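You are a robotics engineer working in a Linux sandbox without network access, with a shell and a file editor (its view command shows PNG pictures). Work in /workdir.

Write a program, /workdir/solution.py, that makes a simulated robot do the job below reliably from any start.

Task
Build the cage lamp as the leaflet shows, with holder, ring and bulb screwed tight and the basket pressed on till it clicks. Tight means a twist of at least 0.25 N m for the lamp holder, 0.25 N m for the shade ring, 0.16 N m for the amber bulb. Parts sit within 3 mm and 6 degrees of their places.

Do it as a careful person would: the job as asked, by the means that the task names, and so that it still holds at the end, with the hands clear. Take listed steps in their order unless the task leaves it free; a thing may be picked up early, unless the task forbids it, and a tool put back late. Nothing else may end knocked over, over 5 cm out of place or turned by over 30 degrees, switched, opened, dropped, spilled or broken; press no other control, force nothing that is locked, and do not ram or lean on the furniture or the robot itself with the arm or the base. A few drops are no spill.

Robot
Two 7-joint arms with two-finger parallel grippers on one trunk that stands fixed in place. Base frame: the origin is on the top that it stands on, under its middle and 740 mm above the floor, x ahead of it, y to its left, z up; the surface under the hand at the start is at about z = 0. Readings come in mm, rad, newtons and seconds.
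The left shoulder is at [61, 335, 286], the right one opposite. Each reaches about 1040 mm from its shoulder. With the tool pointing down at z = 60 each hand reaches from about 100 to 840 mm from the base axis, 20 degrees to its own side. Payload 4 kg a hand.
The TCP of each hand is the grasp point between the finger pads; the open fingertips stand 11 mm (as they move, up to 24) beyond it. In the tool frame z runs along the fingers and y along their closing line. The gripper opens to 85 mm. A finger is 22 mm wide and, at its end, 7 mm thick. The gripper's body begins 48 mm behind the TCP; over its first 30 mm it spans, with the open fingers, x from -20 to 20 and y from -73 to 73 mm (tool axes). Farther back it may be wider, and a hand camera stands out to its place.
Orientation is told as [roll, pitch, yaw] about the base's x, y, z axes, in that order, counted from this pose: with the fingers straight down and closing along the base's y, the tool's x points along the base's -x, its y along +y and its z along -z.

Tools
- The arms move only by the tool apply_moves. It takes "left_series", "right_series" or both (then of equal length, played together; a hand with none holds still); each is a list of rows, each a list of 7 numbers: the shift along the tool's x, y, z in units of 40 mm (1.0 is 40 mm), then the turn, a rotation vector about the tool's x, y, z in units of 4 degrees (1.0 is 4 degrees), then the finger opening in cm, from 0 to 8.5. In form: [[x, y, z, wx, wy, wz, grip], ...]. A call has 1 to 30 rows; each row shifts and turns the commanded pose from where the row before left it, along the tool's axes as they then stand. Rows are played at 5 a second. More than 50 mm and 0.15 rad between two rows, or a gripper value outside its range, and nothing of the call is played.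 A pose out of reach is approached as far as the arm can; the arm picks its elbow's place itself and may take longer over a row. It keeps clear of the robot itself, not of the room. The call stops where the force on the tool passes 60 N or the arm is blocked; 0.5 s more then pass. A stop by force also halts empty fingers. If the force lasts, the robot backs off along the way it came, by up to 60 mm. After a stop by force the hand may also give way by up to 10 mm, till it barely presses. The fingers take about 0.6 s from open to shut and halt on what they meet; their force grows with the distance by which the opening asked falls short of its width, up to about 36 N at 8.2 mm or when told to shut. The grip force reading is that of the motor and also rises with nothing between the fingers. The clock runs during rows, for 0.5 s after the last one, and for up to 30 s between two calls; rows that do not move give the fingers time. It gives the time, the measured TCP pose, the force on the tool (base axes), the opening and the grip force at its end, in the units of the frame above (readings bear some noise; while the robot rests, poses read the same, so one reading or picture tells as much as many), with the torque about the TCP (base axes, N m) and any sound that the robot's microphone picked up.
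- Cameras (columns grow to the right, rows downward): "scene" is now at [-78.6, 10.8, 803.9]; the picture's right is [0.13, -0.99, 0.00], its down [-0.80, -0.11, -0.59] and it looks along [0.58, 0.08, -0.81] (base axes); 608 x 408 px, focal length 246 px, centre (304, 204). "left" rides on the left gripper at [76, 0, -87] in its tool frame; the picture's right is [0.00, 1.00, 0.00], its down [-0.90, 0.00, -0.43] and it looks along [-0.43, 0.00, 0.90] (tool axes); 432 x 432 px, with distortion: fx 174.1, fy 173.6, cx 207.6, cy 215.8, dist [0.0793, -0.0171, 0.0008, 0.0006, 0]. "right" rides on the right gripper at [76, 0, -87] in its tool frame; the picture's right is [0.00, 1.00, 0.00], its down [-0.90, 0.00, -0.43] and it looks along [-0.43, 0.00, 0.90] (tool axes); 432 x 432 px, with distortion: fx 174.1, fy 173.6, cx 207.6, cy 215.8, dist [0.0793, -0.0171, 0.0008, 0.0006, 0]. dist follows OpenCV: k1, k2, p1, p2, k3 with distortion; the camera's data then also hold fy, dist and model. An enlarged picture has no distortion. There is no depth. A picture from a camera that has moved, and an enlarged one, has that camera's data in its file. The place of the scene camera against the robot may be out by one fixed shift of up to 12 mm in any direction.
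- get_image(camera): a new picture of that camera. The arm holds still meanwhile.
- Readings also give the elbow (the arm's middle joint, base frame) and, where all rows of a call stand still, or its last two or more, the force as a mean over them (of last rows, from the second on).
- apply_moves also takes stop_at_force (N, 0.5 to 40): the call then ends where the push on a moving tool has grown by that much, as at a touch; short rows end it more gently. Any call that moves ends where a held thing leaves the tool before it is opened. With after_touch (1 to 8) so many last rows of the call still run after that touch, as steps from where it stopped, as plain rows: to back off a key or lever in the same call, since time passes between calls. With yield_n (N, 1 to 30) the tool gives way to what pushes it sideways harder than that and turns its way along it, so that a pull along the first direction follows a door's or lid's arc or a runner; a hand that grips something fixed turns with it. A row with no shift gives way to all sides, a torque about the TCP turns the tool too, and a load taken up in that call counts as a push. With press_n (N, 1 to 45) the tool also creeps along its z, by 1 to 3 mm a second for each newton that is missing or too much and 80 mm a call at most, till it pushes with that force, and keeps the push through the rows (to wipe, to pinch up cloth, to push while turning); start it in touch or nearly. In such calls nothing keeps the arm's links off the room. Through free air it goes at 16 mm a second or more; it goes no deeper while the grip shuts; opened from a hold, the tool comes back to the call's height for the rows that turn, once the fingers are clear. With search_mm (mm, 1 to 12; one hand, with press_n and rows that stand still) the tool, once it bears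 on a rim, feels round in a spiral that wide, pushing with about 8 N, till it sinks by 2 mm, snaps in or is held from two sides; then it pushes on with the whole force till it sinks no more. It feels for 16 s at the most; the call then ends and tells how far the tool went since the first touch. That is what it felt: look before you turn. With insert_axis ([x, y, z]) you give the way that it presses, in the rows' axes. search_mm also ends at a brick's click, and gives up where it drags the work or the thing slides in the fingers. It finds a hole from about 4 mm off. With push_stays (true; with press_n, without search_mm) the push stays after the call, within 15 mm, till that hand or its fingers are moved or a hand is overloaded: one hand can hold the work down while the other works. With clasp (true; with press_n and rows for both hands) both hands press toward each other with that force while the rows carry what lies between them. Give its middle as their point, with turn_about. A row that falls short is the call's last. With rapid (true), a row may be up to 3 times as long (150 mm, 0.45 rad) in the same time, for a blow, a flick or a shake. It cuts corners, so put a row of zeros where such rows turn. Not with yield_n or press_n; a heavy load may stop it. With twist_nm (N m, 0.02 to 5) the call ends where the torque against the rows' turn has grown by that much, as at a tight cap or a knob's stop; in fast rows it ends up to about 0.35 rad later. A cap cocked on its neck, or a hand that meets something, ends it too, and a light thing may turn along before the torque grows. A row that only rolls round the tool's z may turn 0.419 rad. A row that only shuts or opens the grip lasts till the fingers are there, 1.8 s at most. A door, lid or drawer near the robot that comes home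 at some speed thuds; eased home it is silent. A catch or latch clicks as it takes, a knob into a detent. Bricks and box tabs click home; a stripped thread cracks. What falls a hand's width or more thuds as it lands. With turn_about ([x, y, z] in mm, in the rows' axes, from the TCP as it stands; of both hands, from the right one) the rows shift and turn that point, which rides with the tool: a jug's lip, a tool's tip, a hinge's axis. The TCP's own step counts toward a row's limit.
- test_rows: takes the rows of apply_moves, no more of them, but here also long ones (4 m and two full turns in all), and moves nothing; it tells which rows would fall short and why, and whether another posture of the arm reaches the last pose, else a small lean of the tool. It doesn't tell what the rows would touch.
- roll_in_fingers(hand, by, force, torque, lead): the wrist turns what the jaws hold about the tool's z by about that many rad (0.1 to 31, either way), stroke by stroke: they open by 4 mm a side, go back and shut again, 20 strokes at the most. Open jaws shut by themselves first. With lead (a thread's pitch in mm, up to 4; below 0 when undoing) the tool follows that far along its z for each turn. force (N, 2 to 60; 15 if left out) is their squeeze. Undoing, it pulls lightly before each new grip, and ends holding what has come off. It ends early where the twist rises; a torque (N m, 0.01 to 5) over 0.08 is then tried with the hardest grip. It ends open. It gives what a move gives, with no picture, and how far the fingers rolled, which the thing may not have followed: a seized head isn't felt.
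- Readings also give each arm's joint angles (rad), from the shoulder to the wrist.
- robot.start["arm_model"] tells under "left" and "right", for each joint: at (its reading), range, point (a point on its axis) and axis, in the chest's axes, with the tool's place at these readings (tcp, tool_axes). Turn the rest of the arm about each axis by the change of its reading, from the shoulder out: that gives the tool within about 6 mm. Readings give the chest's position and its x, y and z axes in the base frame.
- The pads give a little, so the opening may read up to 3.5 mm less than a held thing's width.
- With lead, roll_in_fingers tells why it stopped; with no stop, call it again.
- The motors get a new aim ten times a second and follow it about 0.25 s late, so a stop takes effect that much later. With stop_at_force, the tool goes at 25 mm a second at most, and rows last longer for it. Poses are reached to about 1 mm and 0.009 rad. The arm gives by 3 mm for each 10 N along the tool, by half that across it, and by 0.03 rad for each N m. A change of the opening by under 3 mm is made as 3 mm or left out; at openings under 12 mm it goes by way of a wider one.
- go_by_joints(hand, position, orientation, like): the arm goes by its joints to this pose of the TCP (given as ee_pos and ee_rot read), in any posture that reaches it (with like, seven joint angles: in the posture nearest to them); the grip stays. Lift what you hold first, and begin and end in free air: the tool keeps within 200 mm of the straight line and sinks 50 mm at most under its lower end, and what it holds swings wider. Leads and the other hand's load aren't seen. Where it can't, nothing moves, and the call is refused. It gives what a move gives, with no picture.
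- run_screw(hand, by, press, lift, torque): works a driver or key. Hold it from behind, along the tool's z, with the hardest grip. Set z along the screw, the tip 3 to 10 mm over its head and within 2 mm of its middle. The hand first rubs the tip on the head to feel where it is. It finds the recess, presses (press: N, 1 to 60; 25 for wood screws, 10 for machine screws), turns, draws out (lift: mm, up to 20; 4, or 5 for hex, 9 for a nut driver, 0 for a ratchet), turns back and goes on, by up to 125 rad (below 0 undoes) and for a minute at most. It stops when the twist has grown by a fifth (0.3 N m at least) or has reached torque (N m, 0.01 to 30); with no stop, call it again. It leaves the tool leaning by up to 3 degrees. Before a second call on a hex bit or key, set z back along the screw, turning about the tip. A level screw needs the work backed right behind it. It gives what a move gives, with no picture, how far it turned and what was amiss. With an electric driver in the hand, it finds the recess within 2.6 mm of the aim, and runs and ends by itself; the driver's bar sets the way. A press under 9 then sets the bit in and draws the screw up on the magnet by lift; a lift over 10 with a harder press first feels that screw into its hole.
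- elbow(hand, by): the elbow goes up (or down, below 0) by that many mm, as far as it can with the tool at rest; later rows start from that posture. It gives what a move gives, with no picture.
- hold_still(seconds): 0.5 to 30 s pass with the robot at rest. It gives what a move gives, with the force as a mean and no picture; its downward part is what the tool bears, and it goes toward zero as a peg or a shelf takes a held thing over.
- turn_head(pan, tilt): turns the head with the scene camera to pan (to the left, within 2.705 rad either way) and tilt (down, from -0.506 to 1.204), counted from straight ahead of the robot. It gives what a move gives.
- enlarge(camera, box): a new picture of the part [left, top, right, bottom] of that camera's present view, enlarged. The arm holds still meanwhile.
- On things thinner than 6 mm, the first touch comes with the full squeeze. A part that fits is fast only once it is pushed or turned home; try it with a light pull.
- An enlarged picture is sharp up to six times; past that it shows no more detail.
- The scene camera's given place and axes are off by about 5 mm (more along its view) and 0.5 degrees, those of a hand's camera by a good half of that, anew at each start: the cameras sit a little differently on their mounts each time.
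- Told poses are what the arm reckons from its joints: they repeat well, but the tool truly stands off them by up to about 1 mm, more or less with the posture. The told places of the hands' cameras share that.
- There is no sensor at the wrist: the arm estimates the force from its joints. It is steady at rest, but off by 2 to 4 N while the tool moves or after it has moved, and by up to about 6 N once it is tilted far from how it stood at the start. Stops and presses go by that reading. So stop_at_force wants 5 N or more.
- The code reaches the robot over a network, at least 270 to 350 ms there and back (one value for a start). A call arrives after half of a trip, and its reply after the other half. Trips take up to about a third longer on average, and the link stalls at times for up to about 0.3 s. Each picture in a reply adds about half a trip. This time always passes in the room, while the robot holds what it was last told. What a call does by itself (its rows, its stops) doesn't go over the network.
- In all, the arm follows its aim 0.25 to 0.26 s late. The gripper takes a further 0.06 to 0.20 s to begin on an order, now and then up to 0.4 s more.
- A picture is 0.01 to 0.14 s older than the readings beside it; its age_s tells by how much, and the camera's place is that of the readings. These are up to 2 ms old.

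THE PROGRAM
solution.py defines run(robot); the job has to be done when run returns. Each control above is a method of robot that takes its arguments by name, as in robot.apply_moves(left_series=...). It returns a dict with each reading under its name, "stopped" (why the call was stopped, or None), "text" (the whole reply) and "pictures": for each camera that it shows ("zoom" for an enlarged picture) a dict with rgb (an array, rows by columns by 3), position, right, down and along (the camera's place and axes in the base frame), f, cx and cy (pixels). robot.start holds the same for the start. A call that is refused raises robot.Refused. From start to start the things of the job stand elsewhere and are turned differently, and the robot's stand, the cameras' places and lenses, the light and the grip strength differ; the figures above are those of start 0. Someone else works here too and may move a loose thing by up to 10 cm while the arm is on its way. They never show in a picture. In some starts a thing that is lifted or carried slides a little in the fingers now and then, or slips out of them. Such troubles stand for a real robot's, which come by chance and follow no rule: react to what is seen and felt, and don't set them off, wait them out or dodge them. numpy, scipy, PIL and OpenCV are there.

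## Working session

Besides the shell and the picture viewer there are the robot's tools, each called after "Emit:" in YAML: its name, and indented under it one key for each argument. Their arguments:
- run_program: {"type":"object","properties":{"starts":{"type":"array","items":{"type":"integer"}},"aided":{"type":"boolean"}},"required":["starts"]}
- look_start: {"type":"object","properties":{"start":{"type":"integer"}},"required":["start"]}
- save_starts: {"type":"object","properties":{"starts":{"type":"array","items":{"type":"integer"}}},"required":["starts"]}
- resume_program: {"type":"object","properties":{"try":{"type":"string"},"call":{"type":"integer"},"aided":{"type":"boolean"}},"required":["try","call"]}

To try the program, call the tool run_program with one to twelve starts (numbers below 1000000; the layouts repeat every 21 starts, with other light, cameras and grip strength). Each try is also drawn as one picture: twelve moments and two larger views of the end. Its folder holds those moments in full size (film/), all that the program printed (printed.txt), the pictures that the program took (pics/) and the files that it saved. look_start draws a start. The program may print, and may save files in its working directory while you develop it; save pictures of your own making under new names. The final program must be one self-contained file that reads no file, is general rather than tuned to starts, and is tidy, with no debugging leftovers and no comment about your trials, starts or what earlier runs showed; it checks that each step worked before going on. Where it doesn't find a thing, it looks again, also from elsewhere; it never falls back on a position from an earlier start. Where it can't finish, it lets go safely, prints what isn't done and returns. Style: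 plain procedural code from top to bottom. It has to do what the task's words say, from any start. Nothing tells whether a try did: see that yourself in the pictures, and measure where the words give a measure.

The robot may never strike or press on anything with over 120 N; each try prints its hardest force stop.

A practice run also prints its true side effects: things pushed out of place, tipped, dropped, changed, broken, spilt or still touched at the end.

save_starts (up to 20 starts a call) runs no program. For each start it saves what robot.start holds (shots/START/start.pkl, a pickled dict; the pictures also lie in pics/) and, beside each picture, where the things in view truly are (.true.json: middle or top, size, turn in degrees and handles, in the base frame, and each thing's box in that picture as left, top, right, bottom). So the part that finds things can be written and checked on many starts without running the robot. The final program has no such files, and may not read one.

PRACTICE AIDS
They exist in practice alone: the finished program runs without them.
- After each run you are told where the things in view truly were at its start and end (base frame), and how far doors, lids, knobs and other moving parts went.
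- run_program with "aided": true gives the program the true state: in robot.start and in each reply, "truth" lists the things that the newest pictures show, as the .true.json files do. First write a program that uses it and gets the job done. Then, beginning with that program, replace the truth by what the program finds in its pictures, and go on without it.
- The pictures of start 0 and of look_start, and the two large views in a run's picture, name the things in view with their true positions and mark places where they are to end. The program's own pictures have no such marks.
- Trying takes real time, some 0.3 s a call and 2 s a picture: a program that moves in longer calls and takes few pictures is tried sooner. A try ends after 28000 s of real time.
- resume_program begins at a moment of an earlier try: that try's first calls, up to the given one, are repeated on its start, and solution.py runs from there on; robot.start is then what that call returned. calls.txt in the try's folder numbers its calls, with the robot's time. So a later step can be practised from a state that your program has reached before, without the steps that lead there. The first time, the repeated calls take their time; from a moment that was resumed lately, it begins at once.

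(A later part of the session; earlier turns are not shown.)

```bash
cd /workdir; cat dev/p4.py
```

```text
# ---------------------------------------------------------------- knowing where things are

def note(name, pose):
    """Keep a thing's pose, and with a board's those of the pegs or the nest on it."""
    W["poses"][name] = pose
    fittings = {"stem board": {"1 peg": 80, "2 peg": 10, "3 peg": -70}, "bulb board": {"nest": 70}}
    for fitting, x in fittings.get(name, {}).items():
        W["poses"][fitting] = place(pose, (x, -115, BOARD_TOP)), np.eye(3)


def remoteness(point):
    """How much less a find counts for lying far from the boards."""
    boards = [distance(name, pose, point) for name, pose in W["poses"].items() if kind(name) == "board"]
    return 0.4 * ramp(min(boards, default=0), 100, 400)


def find(view, name, centre, reach):
    """The likeliest place of a thing in a wide picture as (match, pose), leaving out places where it proved not to be."""
    found = [(value - remoteness(pose[0]), pose) for (value, pose), *_ in search(view, name, centre, reach, 4)
             if all(np.linalg.norm(middle(name, pose) - point) > 30 for point in W["not at"].get(name, ()))]
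    return max(found, key=lambda f: f[0], default=(0.0, None))


def survey_table():
    """Find the base, the leaflet, the boards and the parts in the head's picture."""
    view, centre = scene_view(), np.array([480.0, 0, 0])
    for name in ("lamp", "leaflet"):
        value, pose = find(view, name, centre, 560)
        if value < 0.3:
            raise Trouble(f"the {name} is not to be seen")
        note(name, nudge(view, name, pose, 8)[1])
    note("lamp", with_spokes(view, "lamp", W["poses"]["lamp"]))
    boards = [nudge(view, "board", found[0][1], 10)[1] for found in search(view, "board", centre, 560, 2)]
    for name, pose in zip(("stem board", "bulb board"), sorted(boards, key=lambda pose: pose[0][1])):
        note(name, pose)
    for name in ("crown", "basket", "holder", "bulb", "ring", "cup", "stem"):
        value, pose = find(view, name, centre, 560)
        if value > 0.3:
            note(name, pose)


def seek(name):
    """Look all over for a thing that is not where it was thought to be: from the head, then with the hands."""
    last = W["poses"].pop(name, None)
    park()
    value, pose = find(scene_view(), name, np.array([480.0, 0, 0]), 560)
    points = [np.array([x, y, 0.0]) for x in (550, 250, 800) for y in (-300, 0, 300)]
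    points.sort(key=lambda point: np.linalg.norm(point - last[0]) if last else 0)
    for point in points:
        hand, view_pose = plan_look(point, 400) if value < 0.45 else (None, None)
        if hand:
            travel(hand, view_pose)
            value, pose = find(hand_view(hand), name, point, 260)
    if value < 0.45:
        raise Trouble(f"the {name} is nowhere to be seen")
    note(name, pose)


def update_neighbours(view, name):
    """Set right the poses of the things around a part, as far as a wide picture shows them."""
    for other, pose in list(W["poses"].items()):
        if other in (name, "leaflet", "nest") or kind(other) == "peg":
            continue
        if distance(other, pose, middle(name, W["poses"][name])) > 150:
            continue
        points = place(pose, template(other, local(pose, view["eye"][0]))[0])
        if sample(view["clear"], project(view, points)).mean() > 0.5:
            value, better = nudge(view, other, pose, 10)
            if value < 0.25 and other in STEPS:
                value, better = find(view, other, pose[0], 130)
            if value > 0.4 and other != "lamp":
                note(other, better)


def locate(hand, name):
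    """Measure a loose part from where the hand is; tells whether it was there or nearby."""
    wide, centre = hand_view(hand), middle(name, W["poses"][name])
    update_neighbours(wide, name)
    finds = [found[0] for found in search(wide, name, centre, 150)]
    finds.sort(key=lambda f: 0.15 * (np.linalg.norm(middle(name, f[1]) - centre) > 30) - f[0])
    for value, pose in finds[:2]:
        if value > 0.25:
            close = hand_view(hand, middle(name, pose), W["shapes"][name]["size"] * 1.15 + 10)
            quality, pose = measure(close, name, middle(name, pose))
            if quality > 0.65:
                note(name, pose)
                return True
    return False


def lamp_view(hand, point, half, cover):
    """A picture in which a part, given as its name and pose, is marked as hiding the lamp."""
    view = hand_view(hand, point, half)
    for loop in W["shapes"][cover[0]]["loops"] if cover else ():
        if loop[:, 0].max() < 60:
            hide(view, rim_points(*cover, loop + [1.5, 0]))
    return view


def locate_lamp(hand, cover=None, doubt=0.0):
    """Measure where the lamp stands, with so much doubt of its height; returns the picture and the pose seen in it."""
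    size = W["shapes"]["lamp"]["corners"][:, 0].max() * 1.15 + 14
    for wider in (False, True):
        pose = W["poses"]["lamp"]
        if wider:
            value, found = find(lamp_view(hand, None, 0, cover), "lamp", pose[0], 150)
            pose = found[0] if found else pose[0], pose[1]
        view = lamp_view(hand, middle("lamp", pose), size, cover)
        share, pose = max((fit(view, "lamp", start, [4, 4, doubt, 0, 0, 0], reach=7)
                           for start in (pose, nudge(view, "lamp", pose, 14)[1])), key=lambda result: result[0])
        if share > 0.35:
            note("lamp", (pose[0] * [1, 1, 0], pose[1]))
            return view, pose
    raise Trouble("the lamp is not where it stood")


def calibrate(hand):
    """Find how the hand's camera sits on its mount, from views of the bare base from all around."""
    views, out = [], on_lamp(0)[0] - W["arm"][hand]["point"][1]
    for step, (x, z) in enumerate([(0, 110), (70, 200), (-50, 130)] * 2):
        axes = about_z(np.arctan2(out[1], out[0]) + np.radians(30 + 60 * step)) @ DOWN_TOOL
        pose = on_lamp(42)[0] - axes @ [x, 0, z], axes
        if hand_gaps(pose[0][None], axes[None], hand_points(85))[0] < 20:
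            continue
        try:
            travel(hand, pose)
        except Trouble:
            continue
        if hand not in W["table"]:
            hand_view(hand)
        view, seen = locate_lamp(hand, doubt=5)
        views.append((view["told"], local(view["eye"], seen[0] + 42 * UP)))

    def errors(x):
        misses = [local(compose(told, (x[:3], turn(x[3:6]))), np.r_[x[6:], 42]) - point for told, point in views]
        weighed = [miss - 0.7 * (miss @ unit(point)) * unit(point) for miss, (_, point) in zip(misses, views)]
        return np.r_[np.ravel(weighed) / 0.4, x[:3] / 3, x[3:6] / 0.005]

    x = least_squares(errors, np.r_[np.zeros(6), W["poses"]["lamp"][0][:2]], loss="soft_l1", f_scale=2).x
    W["mount"][hand] = x[:3], turn(x[3:6])
    note("lamp", (np.r_[x[6:], 0], W["poses"]["lamp"][1]))


def see_in_hand(hand, name, held):
    """The pose in the hand of a part that is thought to be held like this; None if it isn't seen there."""
    now = tool(hand)
    expected = compose(now, held)
    view = hand_view(hand, middle(name, expected), W["shapes"][name]["size"] * 1.1 + 8)
    pads = place(now, UP * 15)
    spins = [turn(now[1][:, 1] * a) for a in np.radians([0, -8, 8, -16, 16, -25, 25])]
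    poses = [(pads + spin @ (expected[0] - pads), spin @ expected[1]) for spin in spins]
    shifts = grid(np.zeros(3), 18, 1.5)[:, [0, 2, 1]] @ now[1].T
    table = scores(view, name, poses, shifts) - 0.004 * np.linalg.norm(shifts, axis=1)
    results = [fit(view, name, expected, [2, 1.5, 0.7, 0.01, 0.015, 0.02 * (name == "crown")], now[1])]
    for i in np.argsort(-table.max(1))[:3]:
        results.append(fit(view, name, (poses[i][0] + shifts[table[i].argmax()], poses[i][1]),
                           [3, 1.5, 4, 0.01, 0.1, 0.02 * (name == "crown")], now[1]))
    values = [share + 0.5 * scores(view, name, [pose], np.zeros((1, 3)))[0, 0] for share, pose in results]
    best = int(np.argmax(np.array(values) + [0.08, 0, 0, 0]))
    return compose(inverse(now), results[best][1]) if values[best] > 0.55 else None


# ---------------------------------------------------------------- handling

def take(name):
    """Look at a part, take it, and lift it gently; returns the hand."""
    shunned, seen_from = W["shunned"].setdefault(name, []), None
    for _ in range(8):
        if name not in W["poses"]:
            seek(name)
        plan = plan_take(name, shunned)
        if plan:
            hand, pose, width, held = plan
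            hover = pose[0] - BACK * pose[1][:, 2], pose[1]
            if seen_from == hand and np.linalg.norm(hover[0] - tool(hand)[0]) < 35 and angle_between(
                    hover[1], tool(hand)[1]) < 0.3:
                break
        else:
            (hand, hover), width = plan_look(middle(name, W["poses"][name]), 260 + 20 * len(shunned)), 60
            if not hand or seen_from:
                raise Trouble(f"no way was found to take the {name}")
        grip(hand, width)
        travel(hand, hover)
        seen_from = hand if locate(hand, name) else None
        if not seen_from:
            W["not at"].setdefault(name, []).append(middle(name, W["poses"][name]))
            seek(name)
    else:
        raise Trouble(f"the {name} could not be approached")
    W["not at"][name] = []
    grip(hand, width)
    line(hand, *hover)
    line(hand, pose[0] - 45 * pose[1][:, 2])
    feel(hand, pose[0])
    short = np.linalg.norm(tool(hand)[0] - pose[0])
    held = see_in_hand(hand, name, compose(inverse(tool(hand)), compose(pose, held)))
    if short > 4 or held is None:
        shunned.append(pose)
        raise Trouble(f"the fingers did not get around the {name}")
    grip(hand, 0)
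    if abs(opening(hand) - GRIPS[name][0]) > 3 or opening(hand) < 1.5:
        shunned.append(pose)
        grip(hand, width)
        raise Trouble(f"the fingers did not close on the {name} as they should")
    W["held"], W["taken from"] = (name, held), (pose, width)
    del W["poses"][name]
    line(hand, W["aim"][hand][0] + 20 * UP, speed=14)
    line(hand, W["aim"][hand][0] + 40 * UP, speed=40)
    check_hold(hand)
    return hand


def check_hold(hand):
    """Look at how the part now sits in the fingers."""
    name, held = W["held"]
    W["held"] = name, see_in_hand(hand, name, held) or held


def let_go(hand, width):
    """Open the fingers where the part rests, and draw them back."""
    name, held = W["held"]
    W["held"], W["poses"][name] = None, compose(tool(hand), held)
    grip(hand, width)
    back_off(hand)


def set_down(hand):
    """Set what the hand holds on a free place."""
    pose, width = plan_rest(hand, *W["held"]) or W["taken from"]
    travel(hand, (pose[0] + 50 * UP, pose[1]))
    feel(hand, pose[0] - 12 * UP, 5)
    let_go(hand, width)


def underside(hand):
    return place(tool(hand), W["held"][1][0])[2]


def over_lamp(hand, height):
    """The tool's pose that has the held part upright over the lamp at a height, turned as little as can be."""
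    name, held = W["held"]
    now = compose(W["aim"][hand], held)
    if name in SPOKES:
        target = min(turns(name, on_lamp(height)), key=lambda pose: angle_between(pose[1], now[1]))
    else:
        target = on_lamp(height)[0], Rot.align_vectors([UP], [now[1][:, 2]])[0].as_matrix() @ now[1]
    return compose(target, inverse(held))


def put_on(hand):
    """Lower the held part onto the lamp till it rests where it should; tells whether the way it is held allows that."""
    name, held = W["held"]
    rest, top, options = STEPS[name][0], clear_height(), rate_on_lamp([hand], name, [held])
    if not options or not may_go_on(name, np.degrees(np.arccos(-held[1][2, 2]))):
        return False
    _, _, _, pose, W["release"] = options[0]
    travel(hand, (pose[0] + UP * (top - rest), pose[1]))
    for attempt in range(4):
        check_hold(hand)
        view, _ = locate_lamp(hand, (name, compose(tool(hand), W["held"][1])))
        if name == "crown":
            note("lamp", with_spokes(view, "lamp", W["poses"]["lamp"]))
        hover = over_lamp(hand, top)
        if np.linalg.norm(hover[0] - W["aim"][hand][0]) > 15:
            travel(hand, hover)
            continue
        line(hand, *hover)
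        line(hand, over_lamp(hand, max(rest + 8, ENTRIES[name] + 4))[0], speed=40)
        feel(hand, over_lamp(hand, rest - 6)[0])
        if underside(hand) > rest + 3 and attempt:
            play(hand, [W["aim"][hand]] * 2, press_n=8, search_mm=4, insert_axis=(-UP @ tool(hand)[1]).tolist())
            W["aim"][hand] = tool(hand)
            feel(hand, W["aim"][hand][0] - UP * max(underside(hand) - rest + 6, 6), 5)
        if abs(underside(hand) - rest) < 3:
            return True
        line(hand, W["aim"][hand][0] + UP * (top - underside(hand)), speed=25)
    raise Trouble(f"the {name} would not go on")


def see_on_lamp(hand, name, height):
    """The pose of a part that should be on the lamp at about a height."""
    locate_lamp(hand, (name, on_lamp(height)))
    view = hand_view(hand, middle(name, on_lamp(height)), W["shapes"][name]["size"] * 1.15 + 10)
    share, pose = fit(view, name, on_lamp(height), [1, 1, 3, 0.04, 0.04, 0], reach=7)
    return share, pose


def roll_room(hand):
    """How far the wrist can still roll clockwise, and back."""
    axes, frame = [values[0] for values in chain(hand, joints(hand))[1::2]]
    q = joints(hand)[6] * np.sign(axes[6] @ frame[:, 2])
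    return 2.9 - q, 2.9 + q


def roll(hand, angle, sink=0.0, step=0.4, **options):
    """Roll the tool clockwise about its z while it sinks."""
    position, axes = W["aim"][hand]
    count = int(np.ceil(abs(angle) / step))
    shares = np.arange(1, count + 1) / count
    return play(hand, [(position + axes[:, 2] * sink * s, axes @ about_z(angle * s)) for s in shares], **options)


def twist(hand, angle):
    """Roll a little and come to rest; returns the torque with which the work then holds against the hand."""
    position, axes = W["aim"][hand]
    return play(hand, [(position, axes @ about_z(angle))] * 3)[hand + "_moment"][2]


def tighten(hand, name):
    """Press the lamp onto the top and turn the part on in small steps; tells whether it became tight."""
    wanted, felt = THREADS[name][1], []
    line(hand, W["aim"][hand][0] - 10 * UP, speed=15)
    while len(felt) < 4 or (max(felt[-2:]) > 0.1 and len(felt) < 16):
        felt.append(twist(hand, 0.05))
        if min(felt[-2:]) > wanted * 0.8 and felt[-1] > wanted:
            return True
    return False


def screw(hand, name):
    """Turn a part that rests on its thread home, stroke by stroke, and tighten it."""
    width, (pitch, _, tips) = GRIPS[name][0], THREADS[name]
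    axes = min((about_z(a) @ DOWN_TOOL for a in np.arange(0, 6.28, 0.2)),
               key=lambda axes: angle_between(axes, tool(hand)[1]))
    above = on_lamp(tips + finger_reach(width) + 70)[0], axes
    grip(hand, width + 20)
    travel(hand, above)
    locate_lamp(hand)
    position = on_lamp(tips + finger_reach(width))[0]
    line(hand, position + 30 * UP)
    feel(hand, position)
    if tool(hand)[0][2] > position[2] + 2:
        raise Trouble(f"the fingers did not get around the {name} on the lamp")
    for _ in range(16):
        grip(hand, width + 10)
        roll(hand, -roll_room(hand)[1])
        grip(hand, 0)
        if abs(opening(hand) - width) > 4:
            raise Trouble(f"the fingers did not close on the {name} on the lamp")
        line(hand, position - 3 * UP)
        angle = min(roll_room(hand)[0] - 0.8, 5.4)
        tight = roll(hand, angle, pitch * angle / 2 / np.pi, 0.19, twist_nm=0.15)["stopped"] and tighten(hand, name)
        grip(hand, width + 10)
        line(hand, position, about_z(heading(compose(tool(hand), (UP * 0, DOWN_TOOL)))) @ DOWN_TOOL)
        if tight:
            return back_off(hand)
    raise Trouble(f"the {name} turns without getting tight")


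def press_home(hand):
    """Press the basket down till it clicks."""
    position, axes = W["aim"][hand]
    for depth in range(4, 32, 3):
        reply = play(hand, [(position - depth * UP, axes)])
        if "snap" in reply.get("heard", "") or "click" in reply.get("heard", ""):
            return line(hand, position - 2 * UP)
        if reply["stopped"] or reply[hand + "_wrist_force"][2] > 38:
            break
    line(hand, position)
    raise Trouble("the basket did not click")


def add_to_lamp(name):
    """Count a part that is in its place as a piece of the lamp."""
    lamp, part, rise = W["shapes"]["lamp"], W["shapes"][name], np.array([0, STEPS[name][1]])
    W["shapes"]["lamp"] = make_shape(lamp["outlines"] + [(material, loop + rise) for material, loop in part["outlines"]],
                                     lamp["wires"] + [wire + rise for wire in part["wires"]])
    W["poses"].pop(name, None)


def begin(robot):
    """Take in the robot's make, and take both hands up and aside."""
    start = robot.start
    W.update({"robot": robot, "now": start, "held": None, "busy": None, "poses": {}, "table": {}, "not at": {},
              "shunned": {}, "arm": {}, "aim": {}, "grip": {}, "lens": {}, "parked": {}})
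    W["shapes"] = {name: make_shape(outlines, [SPOKES[name]] if name in SPOKES else [])
                   for name, outlines in PROFILES.items()}
    W["mount"] = {camera: (np.zeros(3), np.eye(3)) for camera in HANDS + ("scene",)}
    for hand in HANDS:
        arm = {key: np.array(value, float) for key, value in start["arm_model"][hand].items()}
        W["arm"][hand] = dict(arm, axis=unit(arm["axis"]), chest=np.array(start["chest position"], float))
        W["aim"][hand], W["grip"][hand] = tool(hand), 85.0
        view = make_view(hand, start["pictures"][hand])
        W["lens"][hand] = dict(f=view["f"], centre=view["centre"], dist=start["pictures"][hand]["dist"],
                               pose=compose(inverse(tool(hand)), view["told"]))
        W["parked"][hand] = postures(hand, *[part[None] for part in parking_pose(hand)])[0][0]


def clear_view():
    for hand in HANDS:
        line(hand, np.r_[W["aim"][hand][0][:2], 390.0])
        swing(hand, W["parked"][hand], parking_pose(hand))
    call("turn_head", pan=0.0, tilt=0.95)


def build(name):
    """Take a part and put it on; if it cannot go on as it is held, set it down better and take it again."""
    for _ in range(5):
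        hand = take(name)
        if put_on(hand):
            break
        set_down(hand)
    else:
        raise Trouble(f"the {name} could not be turned the right way up")
    if name == "basket":
        press_home(hand)
    let_go(hand, W["release"])
    return hand


def get_clear():
    """Set down what is held, or else open the fingers, and draw back."""
    hand = W["busy"]
    if hand:
        W["aim"][hand] = tool(hand)
        if W["held"]:
            line(hand, W["aim"][hand][0] + 50 * UP, speed=25)
            set_down(hand)
        else:
            grip(hand, min(max(opening(hand) + 10, W["grip"][hand]), 85))
            back_off(hand)


def mount(name):
    """Bring a part to its place on the lamp, trying again when something goes wrong."""
    for _ in range(6):
        try:
            hand = build(name)
            see_on_lamp(hand, name, STEPS[name][0])
            if name in THREADS:
                screw(hand, name)
                see_on_lamp(hand, name, STEPS[name][1])
            return add_to_lamp(name)
        except Trouble as trouble:
            print(f"Trying again, as {trouble}.")
            get_clear()
    raise Trouble(f"the {name} could not be mounted")


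def run(robot):
    begin(robot)
    left = list(STEPS)
    try:
        clear_view()
        survey_table()
        for hand in HANDS:
            calibrate(hand)
        while left:
            mount(left[0])
            left.pop(0)
        park()
        print("The lamp is built.")
    except Trouble as trouble:
        print(f"Stopped, as {trouble}. Not mounted: {', '.join(left) or 'nothing'}.")
```

```bash
cd /workdir; cat dev/tail.py dev/rep.py dev/off.py; sed -n 98,148p dev/p2.py
```

```text
# ================================================================ development only
import pickle, copy, time, os, traceback
LOG = open('log.txt', 'w', buffering=1)
DEV = dict(n=0, truth={}, rec=None, k=0, depth=0)
TN = {'lamp': 'lamp base', 'stem': 'brass stem', 'cup': 'holder cup', 'holder': 'lamp holder', 'crown': 'cage crown', 'ring': 'shade ring', 'bulb': 'amber bulb', 'basket': 'cage basket', 'leaflet': 'cage lamp leaflet', 'stem board': 'lamp stem board', 'bulb board': 'lamp bulb board'}
def log(*a): print(*a, file=LOG)
def fm(v, d=1): return np.round(np.asarray(v, float), d).tolist()
def ps(name, pose):
    if pose is None: return 'None'
    return 'o%s m%s t%.1f h%.0f' % (fm(pose[0]), fm(middle(name, pose)), np.degrees(tilt(pose)), np.degrees(heading(pose)))
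def ts(*names):
    return ' '.join('TRUE %s %s y%s t%s' % (n, fm(t['centre'], 0), t['yaw'], t['tilt']) for n in names for t in [DEV['truth'].get(TN.get(n))] if t)
_call = call
def call(control, **args):
    DEV['n'] += 1
    try: r = _call(control, **args)
    except W['robot'].Refused as e:
        log(' ', DEV['n'], control, 'REFUSED', str(e)[:200]); DEV['n'] -= 1; raise
    for t in r.get('truth', ()): DEV['truth'][t['name']] = t
    h = args.get('hand') or ('left' if 'left_series' in args else 'right' if 'right_series' in args else None)
    if h:
        ex = {k: str(v)[:120] for k, v in r.items() if k not in ('stopped', 'text', 't', 'pictures', 'truth', 'chest position', 'chest axes', 'head pan, tilt') and not k.startswith(('left_', 'right_')) and 'joints allow' not in k}
        log(' ', DEV['n'], 't%.0f' % r['t'], control[:5], h[0], len(args.get(h + '_series', ())) or '', r[h + '_ee_pos'], fm(np.degrees(r[h + '_ee_rot'])), 'F', r[h + '_wrist_force'], 'Mz', r[h + '_moment'][2], 'w', r[h + '_gripper_width'], r[h + '_gripper_force'], fm(r[h + '_joint angles'], 2) if control[:2] == 'go' else '', (r['stopped'] or '')[:200 if 'search_mm' in args else 70], ex or '')
    if DEV['rec'] is not None:
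        q = {k: v for k, v in r.items() if k not in ('text', 'pictures')}
        if control in ('enlarge', 'get_image'): q['pictures'] = {c: dict(p, rgb=cv2.imencode('.png', p['rgb'])[1]) for c, p in r['pictures'].items()}
        DEV['rec'].append((control, args, q))
    return r
def snapshot():
    d = copy.deepcopy({k: v for k, v in W.items() if k not in ('robot', 'shapes', 'now')})
    d['now'] = {k: v for k, v in W['now'].items() if k not in ('pictures', 'text')}
    d['lamp shape'] = (W['shapes']['lamp']['outlines'], W['shapes']['lamp']['wires'])
    return d
def watch(fname, after=None, record=False, checkpoint=False):
    f = globals()[fname]
    def g(*a, **k):
        mine = record and DEV['rec'] is None
        if mine: DEV['rec'] = []; snap = snapshot()
        short = [x for x in a if isinstance(x, (str, int, float))]
        if checkpoint: pickle.dump(snapshot(), open('W%04d.pkl' % DEV['n'], 'wb'))
        if not record or checkpoint: log('>', fname, *short, 'call', DEV['n'])
        out = None
        try:
            out = f(*a, **k)
            return out
        except Trouble as e:
            log('!!', fname, e); raise
        finally:
            tag = ''
            if mine:
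                DEV['k'] += 1; tag = 'R%03d_%s' % (DEV['k'], fname)
                pickle.dump(dict(fn=fname, args=a, kw=k, W=snap, calls=DEV['rec'], truth=dict(DEV['truth'])), open(tag + '.pkl', 'wb')); DEV['rec'] = None
            if after:
                try: log('=', fname, *short, tag, after(out, *a))
                except Exception as e: log('=', fname, *short, tag, repr(e))
    globals()[fname] = g
watch('survey_table', lambda o: '\n' + '\n'.join('    %s %s %s' % (n, ps(n, p), ts(n)) for n, p in W['poses'].items() if n in TN), True)
watch('locate', lambda o, h, n: '%s %s %s' % (o, ps(n, W['poses'][n]), ts(n)), True)
watch('locate_lamp', lambda o, h, *a: '%s %s' % (o and ps('lamp', o[1]), ts('lamp')), True)
watch('see_in_hand', lambda o, h, n, held: 'was %s now %s d%.1f world %s %s' % (fm(held[0]), o and fm(o[0]), o and np.degrees(angle_between(o[1], held[1])) or 0, o and ps(n, compose(tool(h), o)), ts(n)), True)
watch('see_on_lamp', lambda o, h, n, z: '%s %s %s' % (o and round(o[0], 2), ps(n, o and o[1]), ts(n, 'lamp')), True)
watch('measure', lambda o, *a: '%.2f %s' % (o[0], ps(a[1], o[1])))
watch('calibrate', lambda o, h: '%s %s' % (fm(W['mount'][h][0]), fm(Rot.from_matrix(W['mount'][h][1]).as_rotvec(degrees=True), 2)))
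watch('plan_take', lambda o, n, s: o and '%s %s z%s w%d lean%d' % (o[0], fm(o[1][0]), fm(o[1][1][:, 2], 2), o[2], round(np.degrees(np.arccos(np.clip(-o[3][1][2, 2], -1, 1))))))
for _n in ('mount', 'screw', 'put_on', 'take', 'set_down'): watch(_n, checkpoint=True)
for _n in ('seek', 'tighten', 'press_home', 'get_clear'): watch(_n)
def restore(robot, path):
    d = pickle.load(open(path, 'rb')); W.update(d); W.update(robot=robot, now=robot.start)
    W['shapes'] = {n: make_shape(o, [SPOKES[n]] if n in SPOKES else []) for n, o in PROFILES.items()}
    W['shapes']['lamp'] = make_shape(*W.pop('lamp shape')); DEV['n'] = int(path[-8:-4])
_seek = seek
def seek(name):
    DEV['seeks'] = DEV.get('seeks', 0) + 1
    if DEV['seeks'] > 3: raise SystemExit('too many seeks')
    return _seek(name)
_run = run
def run(robot):
    try: _run(robot)
    except SystemExit as e: print(e)
    except Exception:
        log(traceback.format_exc()); raise
# offline replay of recorded perception calls
exec(open('/workdir/dev/off.py').read()); exec(open('/workdir/dev/p3.py').read()); exec(open('/workdir/dev/p4.py').read())
def fm(v, d=1): return np.round(np.asarray(v, float), d).tolist()
def ps(name, pose): return 'None' if pose is None else 'o%s m%s t%.1f h%.0f' % (fm(pose[0]), fm(middle(name, pose)), np.degrees(tilt(pose)), np.degrees(heading(pose)))
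Q=[]; VIEWS=[]; _LS={}
def call(control,**a):
    c,args,r=Q.pop(0) if len(Q)>1 else Q[0]
    r=dict(r)
    if 'pictures' in r: r['pictures']={k:dict(p,rgb=cv2.imdecode(p['rgb'],1)) for k,p in r['pictures'].items()}
    if 'left_ee_pos' in r: W['now']=r
    return r
_prep=prepare
def prepare(v,*a):
    v=_prep(v,*a); VIEWS.append(v); return v
def load(path):
    R=pickle.load(open(path,'rb')); W.clear(); W.update(R['W']); W['shapes']=dict(SH); o,w=W.pop('lamp shape')
    n0=len(PROFILES['lamp']); key=len(o)
    if key not in _LS:
        for n in STEPS:
            if len(W['shapes']['lamp']['outlines'])>=len(o): break
            keep=dict(W['poses']); add_to_lamp(n); W['poses']=keep
        _LS[key]=W['shapes']['lamp']
    W['shapes']['lamp']=_LS[key]
    Q[:]=R['calls']; VIEWS.clear(); return R
def T(R,n): return R['truth'].get(NAMES[n])
def C(R,n): return np.array(T(R,n)['centre'],float)
def recs(run,pat='*'): return sorted(glob.glob(f'/workdir/runs/{run}/R[0-9]*_{pat}.pkl'))
import pickle,glob,sys,time,json
exec(open('/workdir/dev/p1.py').read()); exec(open('/workdir/dev/p2.py').read())
def fresh():
    W.clear(); W.update(mount={c:(np.zeros(3),np.eye(3)) for c in HANDS+('scene',)},table={},poses={},shapes=SH)
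SH={n:make_shape(o,[SPOKES[n]] if n in SPOKES else []) for n,o in PROFILES.items()}
NAMES={'lamp':'lamp base','stem':'brass stem','cup':'holder cup','holder':'lamp holder','crown':'cage crown','ring':'shade ring','bulb':'amber bulb','basket':'cage basket','leaflet':'cage lamp leaflet','stem board':'lamp stem board','bulb board':'lamp bulb board'}
def tile(ims,cols,out='/tmp/m.png'):
    ims=list(ims); h=max(i.shape[0] for i in ims); w=max(i.shape[1] for i in ims)
    M=np.zeros(((len(ims)+cols-1)//cols*h,cols*w,3),np.uint8)
    for k,i in enumerate(ims): M[k//cols*h:k//cols*h+i.shape[0],k%cols*w:k%cols*w+i.shape[1]]=i
    cv2.imwrite(out,M)
def overlay(view,name,pose,im=None,col=(0,255,0)):
    if im is None: im=np.ascontiguousarray(view['rgb'][:,:,::-1]); im[view['clear']==0]=np.minimum(im[view['clear']==0],215)+np.uint8([40,0,0])
    if pose is None: return im
    if kind(name) in SH: P,_,S=outline(W['shapes'][kind(name)],local(pose,view['eye'][0]),max(1.0,6*np.linalg.norm(pose[0]-view['eye'][0])/view['f']))
    else: P=template(name,None)[0]; S=np.zeros((len(P),2))
    for u,sd in zip(project(view,place(pose,P)),S):
        if np.abs(u).max()<3000: cv2.circle(im,tuple(np.round(u*16).astype(int)),8,col if sd[0]!=sd[1] else (0,0,255),-1,cv2.LINE_AA,4)
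    return im
def maps(view):
    L=view['looks']; cols=np.array([[255,0,0],[255,255,255],[0,0,255],[0,255,255],[0,90,0]],float)
    return np.clip(np.einsum('kij,kc->ijc',L,cols),0,255).astype(np.uint8)
            piece = make_view("scene", call("enlarge", camera="scene", box=box)["pictures"]["zoom"])
            ratio = f / piece["f"]
            cv2.warpAffine(piece["rgb"], np.c_[np.eye(2) * ratio, centre - piece["centre"] * ratio],
                           canvas.shape[1::-1], canvas, borderMode=cv2.BORDER_TRANSPARENT)
    view.update(rgb=canvas, f=f, centre=centre, clear=np.ones(canvas.shape[:2], np.uint8))
    return prepare(view)


# ---------------------------------------------------------------- finding things by their colours

def sheet(corner, across, up, material):
    """Template of a rectangle: points inside its border, and points just outside."""
    points = []
    for inset in (5, 25, -5, -14):
        u, v = inset / np.linalg.norm(across), inset / np.linalg.norm(up)
        frame = np.array([(u, v), (1 - u, v), (1 - u, 1 - v), (u, 1 - v), (u, v)])
        points.append(along(corner + frame @ np.array([across, up], float), 16))
    inside = np.vstack(points[:2])
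    return inside, np.full(len(inside), material), np.vstack(points[2:])


def template(name, eye):
    """Points on a thing with their materials, and points just beside it, as seen from an eye in its frame."""
    if kind(name) == "board":
        return sheet((-120, -160, BOARD_TOP), (240, 0, 0), (0, 320, 0), WOOD)
    if name == "leaflet":
        sheets = sheet((-210, -97, 2), (420, 0, 0), (0, 152, 263), WHITE), sheet((-210, -97, 2), (420, 0, 0),
                                                                                 (0, 194, 0), WHITE)
        return [np.concatenate(both) for both in zip(*sheets)]
    shape = W["shapes"][kind(name)]
    size, sight = shape["size"], unit(shape["middle"] - eye)
    screen = Rot.align_vectors([sight], [UP])[0].as_matrix()
    spots = shape["middle"] + grid(np.zeros(3), size * 1.15 + 6, min(size / 8, 3.7)) @ screen.T
    rays = spots[:, None] + unit(spots - eye)[:, None] * np.arange(-size - 6, size + 6, 1.3)[:, None]
    skin = lookup(shape["skin"], rays)
    gap = skin.min(1)
    on, beside = gap < -0.4, (gap > 2.5) & (gap < 7.5)
    inside = rays[on, (skin[on] < -0.4).argmax(1)]
    return inside, lookup(shape["paint"], inside).round().astype(int) - 1, rays[beside, skin[beside].argmin(1)]


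def match(view, pattern, axes, origins, most=150):
    """For each origin, how well a template agrees with the picture, from -1 to 1."""
    inside, materials, outside = pattern
    chance = np.random.default_rng(0)
    some = chance.permutation(len(inside))[:most]
    inside, materials, outside = inside[some], materials[some], chance.permutation(outside)[:most]
    shifts = local(view["eye"], origins).astype(np.float32)
    v = shifts[:, None] + (np.vstack([inside, outside]) @ axes.T @ view["eye"][1]).astype(np.float32)
    pixels = v[..., :2] / np.maximum(v[..., 2:], 1) * np.float32(view["f"]) + (view["centre"] + 0.5).astype(np.float32)
    x, y = pixels[..., 0].astype(np.int32), pixels[..., 1].astype(np.int32)
```

```bash
cd /workdir; sed -n '/> screw right holder/,/> mount crown/p' runs/017_start0/log.txt | cut -c1-220
```

```text
> screw right holder call 113
  114 t220 go_by r  [526.3, 88.2, 215.0] [-0.2, -0.1, -119.3] F [1.0, 0.8, -1.3] Mz -0.05 w 60.0 0.1 [0.65, 0.86, -0.22, 0.85, 0.17, 1.45, 0.25]  
= locate_lamp right R033_locate_lamp o[526.1, 88.7, -0.0] m[526.1, 88.7, 60.5] t0.0 h116 TRUE lamp [526.0, 89.0, 45.0] y-66.0 t0
  116 t222 apply r 3 [526.0, 88.7, 174.4] [-0.1, -0.1, -119.4] F [0.4, 1.5, 0.2] Mz 0.06 w 60.0 0.1   
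  117 t224 apply r 6 [526.3, 89.3, 144.3] [-0.2, -0.1, -119.3] F [-0.2, 0.0, -0.4] Mz 0.03 w 60.0 0.1   
  118 t225 apply r 1 [526.3, 89.4, 144.3] [-0.2, -0.1, -119.3] F [0.0, 0.2, -0.3] Mz 0.04 w 49.9 0.1   
  119 t228 apply r 7 [526.5, 88.9, 144.9] [0.1, -0.1, 33.7] F [0.0, -2.0, -1.1] Mz -0.08 w 49.9 0.1   
  120 t230 apply r 1 [526.1, 89.2, 144.4] [0.1, -0.1, 33.5] F [-0.1, -1.7, -0.7] Mz -0.02 w 38.4 35.7   
  121 t231 apply r 1 [526.1, 89.2, 144.4] [0.1, -0.1, 33.5] F [-0.8, -2.6, 3.8] Mz -0.01 w 38.4 35.4   
  122 t238 apply r 25 [525.1, 89.5, 143.8] [0.0, -0.2, 128.3] F [-1.6, -2.4, 1.9] Mz -0.02 w 38.4 35.9   
  123 t240 apply r 1 [526.2, 88.6, 141.6] [0.0, -0.2, 128.3] F [0.2, -1.7, -0.4] Mz -0.02 w 50.8 0.1   
  124 t241 apply r 1 [526.1, 88.7, 145.5] [0.0, -0.2, 128.3] F [-0.4, -1.6, -2.4] Mz -0.11 w 50.8 0.0   
  125 t246 apply r 12 [526.0, 88.5, 145.7] [0.2, -0.1, 34.0] F [1.2, -1.4, -0.1] Mz -0.06 w 50.8 0.0   
  126 t248 apply r 1 [525.6, 89.2, 146.0] [0.2, -0.1, 34.0] F [-0.4, 0.4, 0.1] Mz -0.05 w 37.5 36.0   
  127 t249 apply r 1 [525.6, 89.2, 146.0] [0.2, -0.1, 34.0] F [-2.0, -0.2, 4.1] Mz -0.07 w 37.5 36.0   
  128 t256 apply r 25 [525.0, 89.5, 145.4] [0.1, -0.2, 131.2] F [-1.8, 1.7, 3.7] Mz 0.04 w 37.5 36.2   
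  129 t258 apply r 1 [525.1, 89.4, 145.2] [0.2, -0.2, 131.1] F [-0.2, 0.7, -1.4] Mz 0.0 w 49.9 0.1   
  130 t259 apply r 1 [526.3, 88.4, 146.3] [0.1, -0.2, 131.1] F [-1.6, 0.3, -0.9] Mz -0.01 w 49.9 0.0   
  131 t264 apply r 12 [526.2, 88.4, 145.9] [0.2, 0.0, 40.5] F [-0.7, -0.5, -0.7] Mz -0.06 w 49.9 0.1   
  132 t265 apply r 1 [525.1, 89.2, 146.6] [0.2, 0.0, 40.4] F [-2.6, -0.4, -0.8] Mz -0.06 w 37.5 35.7   
  133 t266 apply r 1 [525.1, 89.2, 146.6] [0.2, 0.0, 40.4] F [-2.6, 0.0, 3.3] Mz -0.08 w 37.5 36.0   
  134 t271 apply r 25 [525.0, 89.0, 146.3] [0.1, 0.1, -73.1] F [-0.9, -0.4, -0.2] Mz 0.04 w 37.5 36.0  stopped in row 12 (right hand): the torque grew by the amount asked; t {'stopped in row 12 (right hand)': 'the torque
> tighten right holder call 134
  135 t273 apply r 4 [525.0, 89.0, 146.3] [0.2, 0.1, -73.1] F [-2.0, -4.4, 14.1] Mz -0.08 w 37.5 35.9   
  136 t274 apply r 3 [525.0, 89.0, 146.2] [0.2, 0.1, -75.9] F [-2.5, -4.1, 14.0] Mz 0.0 w 37.5 35.2   
  137 t275 apply r 3 [525.0, 89.0, 146.2] [0.3, 0.1, -78.8] F [-2.5, -3.0, 12.5] Mz -0.07 w 37.5 35.5   
  138 t277 apply r 3 [525.0, 89.0, 146.2] [0.3, 0.2, -81.7] F [-2.9, -2.6, 12.7] Mz 0.0 w 37.5 35.9   
  139 t278 apply r 3 [525.0, 89.0, 146.1] [0.3, 0.2, -84.4] F [-2.6, -4.2, 14.4] Mz 0.01 w 37.5 35.7   
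  140 t280 apply r 1 [525.0, 89.3, 145.9] [0.3, 0.2, -84.4] F [0.3, 0.0, 0.6] Mz -0.05 w 49.9 0.1   
  141 t281 apply r 1 [526.2, 89.3, 144.9] [0.3, 0.2, -84.4] F [0.3, -0.7, 0.1] Mz -0.04 w 49.9 0.0   
  142 t284 apply r 7 [526.3, 88.8, 144.5] [0.3, -0.1, 54.0] F [0.5, -0.3, -1.2] Mz -0.03 w 49.9 0.0   
  143 t286 apply r 1 [525.2, 89.6, 144.3] [0.2, 0.1, 54.0] F [-1.3, 2.0, -1.0] Mz -0.08 w 38.9 35.6   
  144 t287 apply r 1 [525.2, 89.6, 144.3] [0.2, 0.1, 54.0] F [-1.9, 1.2, 3.2] Mz -0.08 w 38.9 35.1   
  145 t292 apply r 26 [525.1, 89.2, 143.9] [0.1, 0.0, -61.3] F [0.1, 0.9, 1.2] Mz -0.16 w 38.9 35.4  stopped in row 13 (right hand): the torque grew by the amount asked; t {'stopped in row 13 (right hand)': 'the torque g
> tighten right holder call 145
  146 t293 apply r 4 [525.1, 89.2, 143.8] [0.2, 0.1, -61.3] F [-4.0, -2.2, 13.0] Mz -0.06 w 38.9 35.6   
  147 t294 apply r 3 [525.1, 89.2, 143.8] [0.2, 0.1, -63.8] F [-3.1, -2.3, 13.4] Mz 0.01 w 38.9 35.4   
  148 t296 apply r 3 [525.0, 89.2, 143.8] [0.2, 0.1, -67.0] F [-4.2, -3.3, 14.6] Mz 0.09 w 38.9 36.3   
  149 t297 apply r 3 [525.2, 89.4, 143.7] [0.3, 0.1, -69.6] F [-4.5, -3.6, 13.1] Mz -0.02 w 38.9 35.9   
  150 t299 apply r 3 [525.2, 89.4, 143.7] [0.3, 0.2, -72.8] F [-3.2, -3.1, 11.3] Mz 0.06 w 38.9 35.6   
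  151 t300 apply r 1 [525.2, 89.3, 143.6] [0.3, 0.2, -72.8] F [-0.2, -0.5, -1.8] Mz 0.0 w 49.9 0.0   
  152 t301 apply r 1 [526.5, 88.8, 144.5] [-0.2, 0.3, -72.8] F [-0.2, 0.6, -2.0] Mz 0.0 w 49.9 0.2   
  153 t304 apply r 6 [526.3, 88.7, 144.2] [0.1, -0.1, 56.0] F [0.6, 0.1, -2.5] Mz -0.06 w 49.9 0.1   
  154 t306 apply r 1 [525.5, 89.5, 145.3] [0.2, 0.1, 56.0] F [-1.2, 2.3, -2.8] Mz -0.05 w 38.0 36.1   
  155 t307 apply r 1 [525.5, 89.5, 145.3] [0.2, 0.2, 55.9] F [-3.5, -0.7, 1.8] Mz -0.04 w 38.0 35.4   
  156 t309 apply r 26 [525.6, 89.4, 145.2] [0.2, 0.1, 3.5] F [-1.2, 0.9, -1.4] Mz 0.07 w 38.0 35.7  stopped in row 6 (right hand): the torque grew by the amount asked; th {'stopped in row 6 (right hand)': 'the torque gre
> tighten right holder call 156
  157 t311 apply r 4 [525.5, 89.5, 145.1] [0.1, -0.1, 3.5] F [-3.7, -2.9, 12.6] Mz 0.0 w 38.0 35.8   
  158 t312 apply r 3 [525.5, 89.5, 145.1] [0.1, -0.2, 0.7] F [-3.7, -4.6, 13.5] Mz 0.03 w 38.0 35.6   
  159 t314 apply r 3 [525.5, 89.5, 145.1] [0.1, -0.2, -2.2] F [-3.1, -5.1, 12.3] Mz 0.0 w 38.0 35.7   
  160 t315 apply r 3 [525.5, 89.5, 145.1] [0.1, -0.1, -5.1] F [-1.6, -3.7, 14.1] Mz 0.02 w 38.0 35.7   
  161 t316 apply r 3 [525.5, 89.5, 145.1] [0.1, -0.1, -8.0] F [-2.6, -3.2, 13.3] Mz 0.03 w 38.0 35.8   
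  162 t318 apply r 1 [525.6, 89.4, 145.0] [0.1, -0.1, -8.0] F [0.9, -0.3, -1.7] Mz -0.01 w 49.9 0.0   
  163 t319 apply r 1 [526.7, 88.5, 145.0] [0.1, -0.1, -8.0] F [1.7, 0.2, -0.6] Mz -0.03 w 49.9 0.1   
  164 t321 apply r 3 [526.3, 88.9, 144.6] [0.1, -0.1, 58.4] F [-0.3, -0.5, 0.1] Mz 0.0 w 49.9 0.0   
  165 t323 apply r 1 [525.8, 89.4, 144.4] [0.1, -0.1, 58.4] F [-2.3, 1.1, 1.0] Mz -0.07 w 38.4 36.0   
  166 t324 apply r 1 [525.6, 89.7, 144.3] [0.1, -0.2, 58.3] F [-1.2, 1.2, 5.2] Mz -0.07 w 38.4 36.0   
  167 t332 apply r 27 [525.4, 89.6, 143.8] [-0.1, -0.1, 133.8] F [-0.8, -0.5, 1.6] Mz 0.0 w 38.0 35.4   
  168 t334 apply r 1 [525.5, 89.5, 143.7] [-0.1, -0.1, 133.8] F [1.9, -1.4, -1.6] Mz -0.03 w 50.4 0.1   
  169 t335 apply r 1 [526.7, 88.5, 145.9] [-0.1, -0.1, 133.8] F [1.4, -1.4, -2.6] Mz -0.09 w 50.4 0.1   
  170 t340 apply r 13 [525.7, 88.6, 145.2] [0.0, -0.1, 49.1] F [-0.3, -0.7, -1.9] Mz -0.01 w 50.4 0.1   
  171 t342 apply r 1 [525.3, 89.3, 145.6] [0.0, -0.1, 49.0] F [-3.6, -1.0, -2.5] Mz -0.06 w 38.4 36.0   
  172 t343 apply r 1 [525.3, 89.3, 145.6] [0.0, -0.1, 49.0] F [-3.5, -1.9, 1.3] Mz 0.02 w 38.4 35.9   
  173 t345 apply r 26 [525.2, 89.4, 145.6] [0.0, -0.1, 28.4] F [1.1, -1.3, 1.2] Mz 0.08 w 38.4 35.7  stopped in row 3 (right hand): the torque grew by the amount asked; th {'stopped in row 3 (right hand)': 'the torque gr
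> tighten right holder call 173
  174 t346 apply r 4 [525.2, 89.4, 145.5] [0.0, -0.3, 28.4] F [-1.9, -5.2, 14.6] Mz 0.02 w 38.4 36.4   
  175 t348 apply r 3 [525.2, 89.4, 145.5] [0.1, -0.3, 25.3] F [-2.4, -2.2, 13.8] Mz 0.04 w 38.4 35.7   
  176 t349 apply r 3 [525.2, 89.5, 145.4] [0.1, -0.3, 22.5] F [-2.4, -3.0, 14.3] Mz 0.04 w 38.4 35.8   
  177 t350 apply r 3 [525.2, 89.5, 145.3] [0.1, -0.3, 20.0] F [-3.1, -3.7, 13.9] Mz 0.06 w 38.4 36.3   
  178 t352 apply r 3 [525.2, 89.5, 145.3] [0.2, -0.4, 16.9] F [-3.1, -4.3, 12.4] Mz -0.02 w 38.4 35.9   
  179 t353 apply r 1 [525.2, 89.5, 145.2] [0.1, -0.3, 16.9] F [-0.3, -1.2, -2.0] Mz -0.02 w 49.7 0.1   
  180 t354 apply r 1 [526.4, 88.5, 145.6] [0.1, -0.3, 16.9] F [0.4, -1.5, -1.7] Mz -0.03 w 49.7 0.1   
  181 t356 apply r 2 [526.0, 88.7, 144.4] [0.1, -0.1, 59.7] F [1.2, -1.0, -1.2] Mz 0.11 w 49.7 0.0   
  182 t358 apply r 1 [525.4, 89.5, 145.2] [0.2, -0.1, 59.8] F [-1.4, 1.1, -0.9] Mz 0.1 w 38.9 35.8   
  183 t359 apply r 1 [525.4, 89.5, 145.2] [0.2, -0.2, 59.8] F [-1.8, -0.3, 3.3] Mz 0.1 w 38.9 35.5   
  184 t365 apply r 27 [525.7, 89.8, 144.3] [0.0, -0.1, 134.1] F [-3.7, -1.2, 3.4] Mz 0.12 w 38.9 35.6   
  185 t367 apply r 1 [525.7, 89.8, 144.2] [0.0, -0.2, 134.0] F [-0.3, -0.6, -0.4] Mz -0.09 w 49.9 0.0   
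  186 t368 apply r 1 [525.5, 88.4, 145.0] [-0.1, -0.2, 134.0] F [0.1, -0.7, 0.0] Mz -0.09 w 49.9 0.0   
  187 t374 apply r 13 [526.0, 88.5, 145.1] [0.3, 0.0, 49.8] F [-0.4, -0.4, -1.5] Mz 0.05 w 49.9 0.1   
  188 t376 apply r 1 [525.0, 89.4, 145.8] [0.3, -0.1, 49.8] F [-1.5, 2.7, -1.8] Mz -0.03 w 38.4 35.8   
  189 t376 apply r 1 [525.0, 89.4, 145.8] [0.3, -0.1, 49.8] F [-2.5, 1.6, 2.2] Mz -0.06 w 38.4 35.7   
  190 t378 apply r 26 [525.0, 89.4, 145.8] [0.3, -0.1, 48.0] F [-1.6, 2.1, 0.2] Mz -0.14 w 37.5 34.3  stopped in row 2 (right hand): the torque grew by the amount asked; th {'stopped in row 2 (right hand)': 'the torque g
> tighten right holder call 190
  191 t379 apply r 4 [525.0, 89.4, 145.8] [0.2, -0.2, 48.0] F [-3.8, -1.7, 15.0] Mz -0.01 w 37.5 33.9   
  192 t381 apply r 3 [524.9, 89.4, 145.8] [0.2, -0.4, 46.1] F [-3.1, -3.0, 13.5] Mz 0.37 w 37.5 34.0   
  193 t382 apply r 3 [524.9, 89.4, 145.8] [0.2, -0.4, 43.2] F [-1.8, -4.3, 13.7] Mz 0.22 w 37.5 33.9   
  194 t383 apply r 3 [524.9, 89.4, 145.7] [0.2, -0.5, 40.6] F [-1.1, -3.0, 12.2] Mz 0.34 w 37.5 33.6   
  195 t385 apply r 3 [524.9, 89.5, 145.7] [0.2, -0.4, 37.8] F [-2.1, -4.1, 13.3] Mz 0.44 w 37.5 34.2   
  196 t386 apply r 1 [524.9, 89.5, 145.6] [0.2, -0.4, 37.7] F [0.3, -0.9, -0.6] Mz -0.03 w 49.9 0.0   
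  197 t387 apply r 1 [525.9, 88.5, 144.2] [-0.2, 0.0, 37.7] F [0.4, -0.8, -0.5] Mz -0.07 w 49.9 0.0   
  198 t390 apply r 7 [525.8, 88.9, 235.7] [-0.1, -0.1, 37.7] F [0.5, -0.5, -0.4] Mz -0.06 w 49.9 0.0   
= locate_lamp right  o[525.8, 89.7, -0.0] m[525.8, 89.7, 60.5] t0.0 h116 TRUE lamp [525.0, 90.0, 45.0] y-65.0 t0
= see_on_lamp right holder 82 R034_see_on_lamp 0.69 o[524.5, 89.0, 83.0] m[524.8, 89.2, 112.2] t0.8 h116 TRUE holder [525.0, 90.0, 111.0] y84.0 t0 TRUE lamp [525.0, 90.0, 45.0] y-65.0 t0
> mount crown call 200
```

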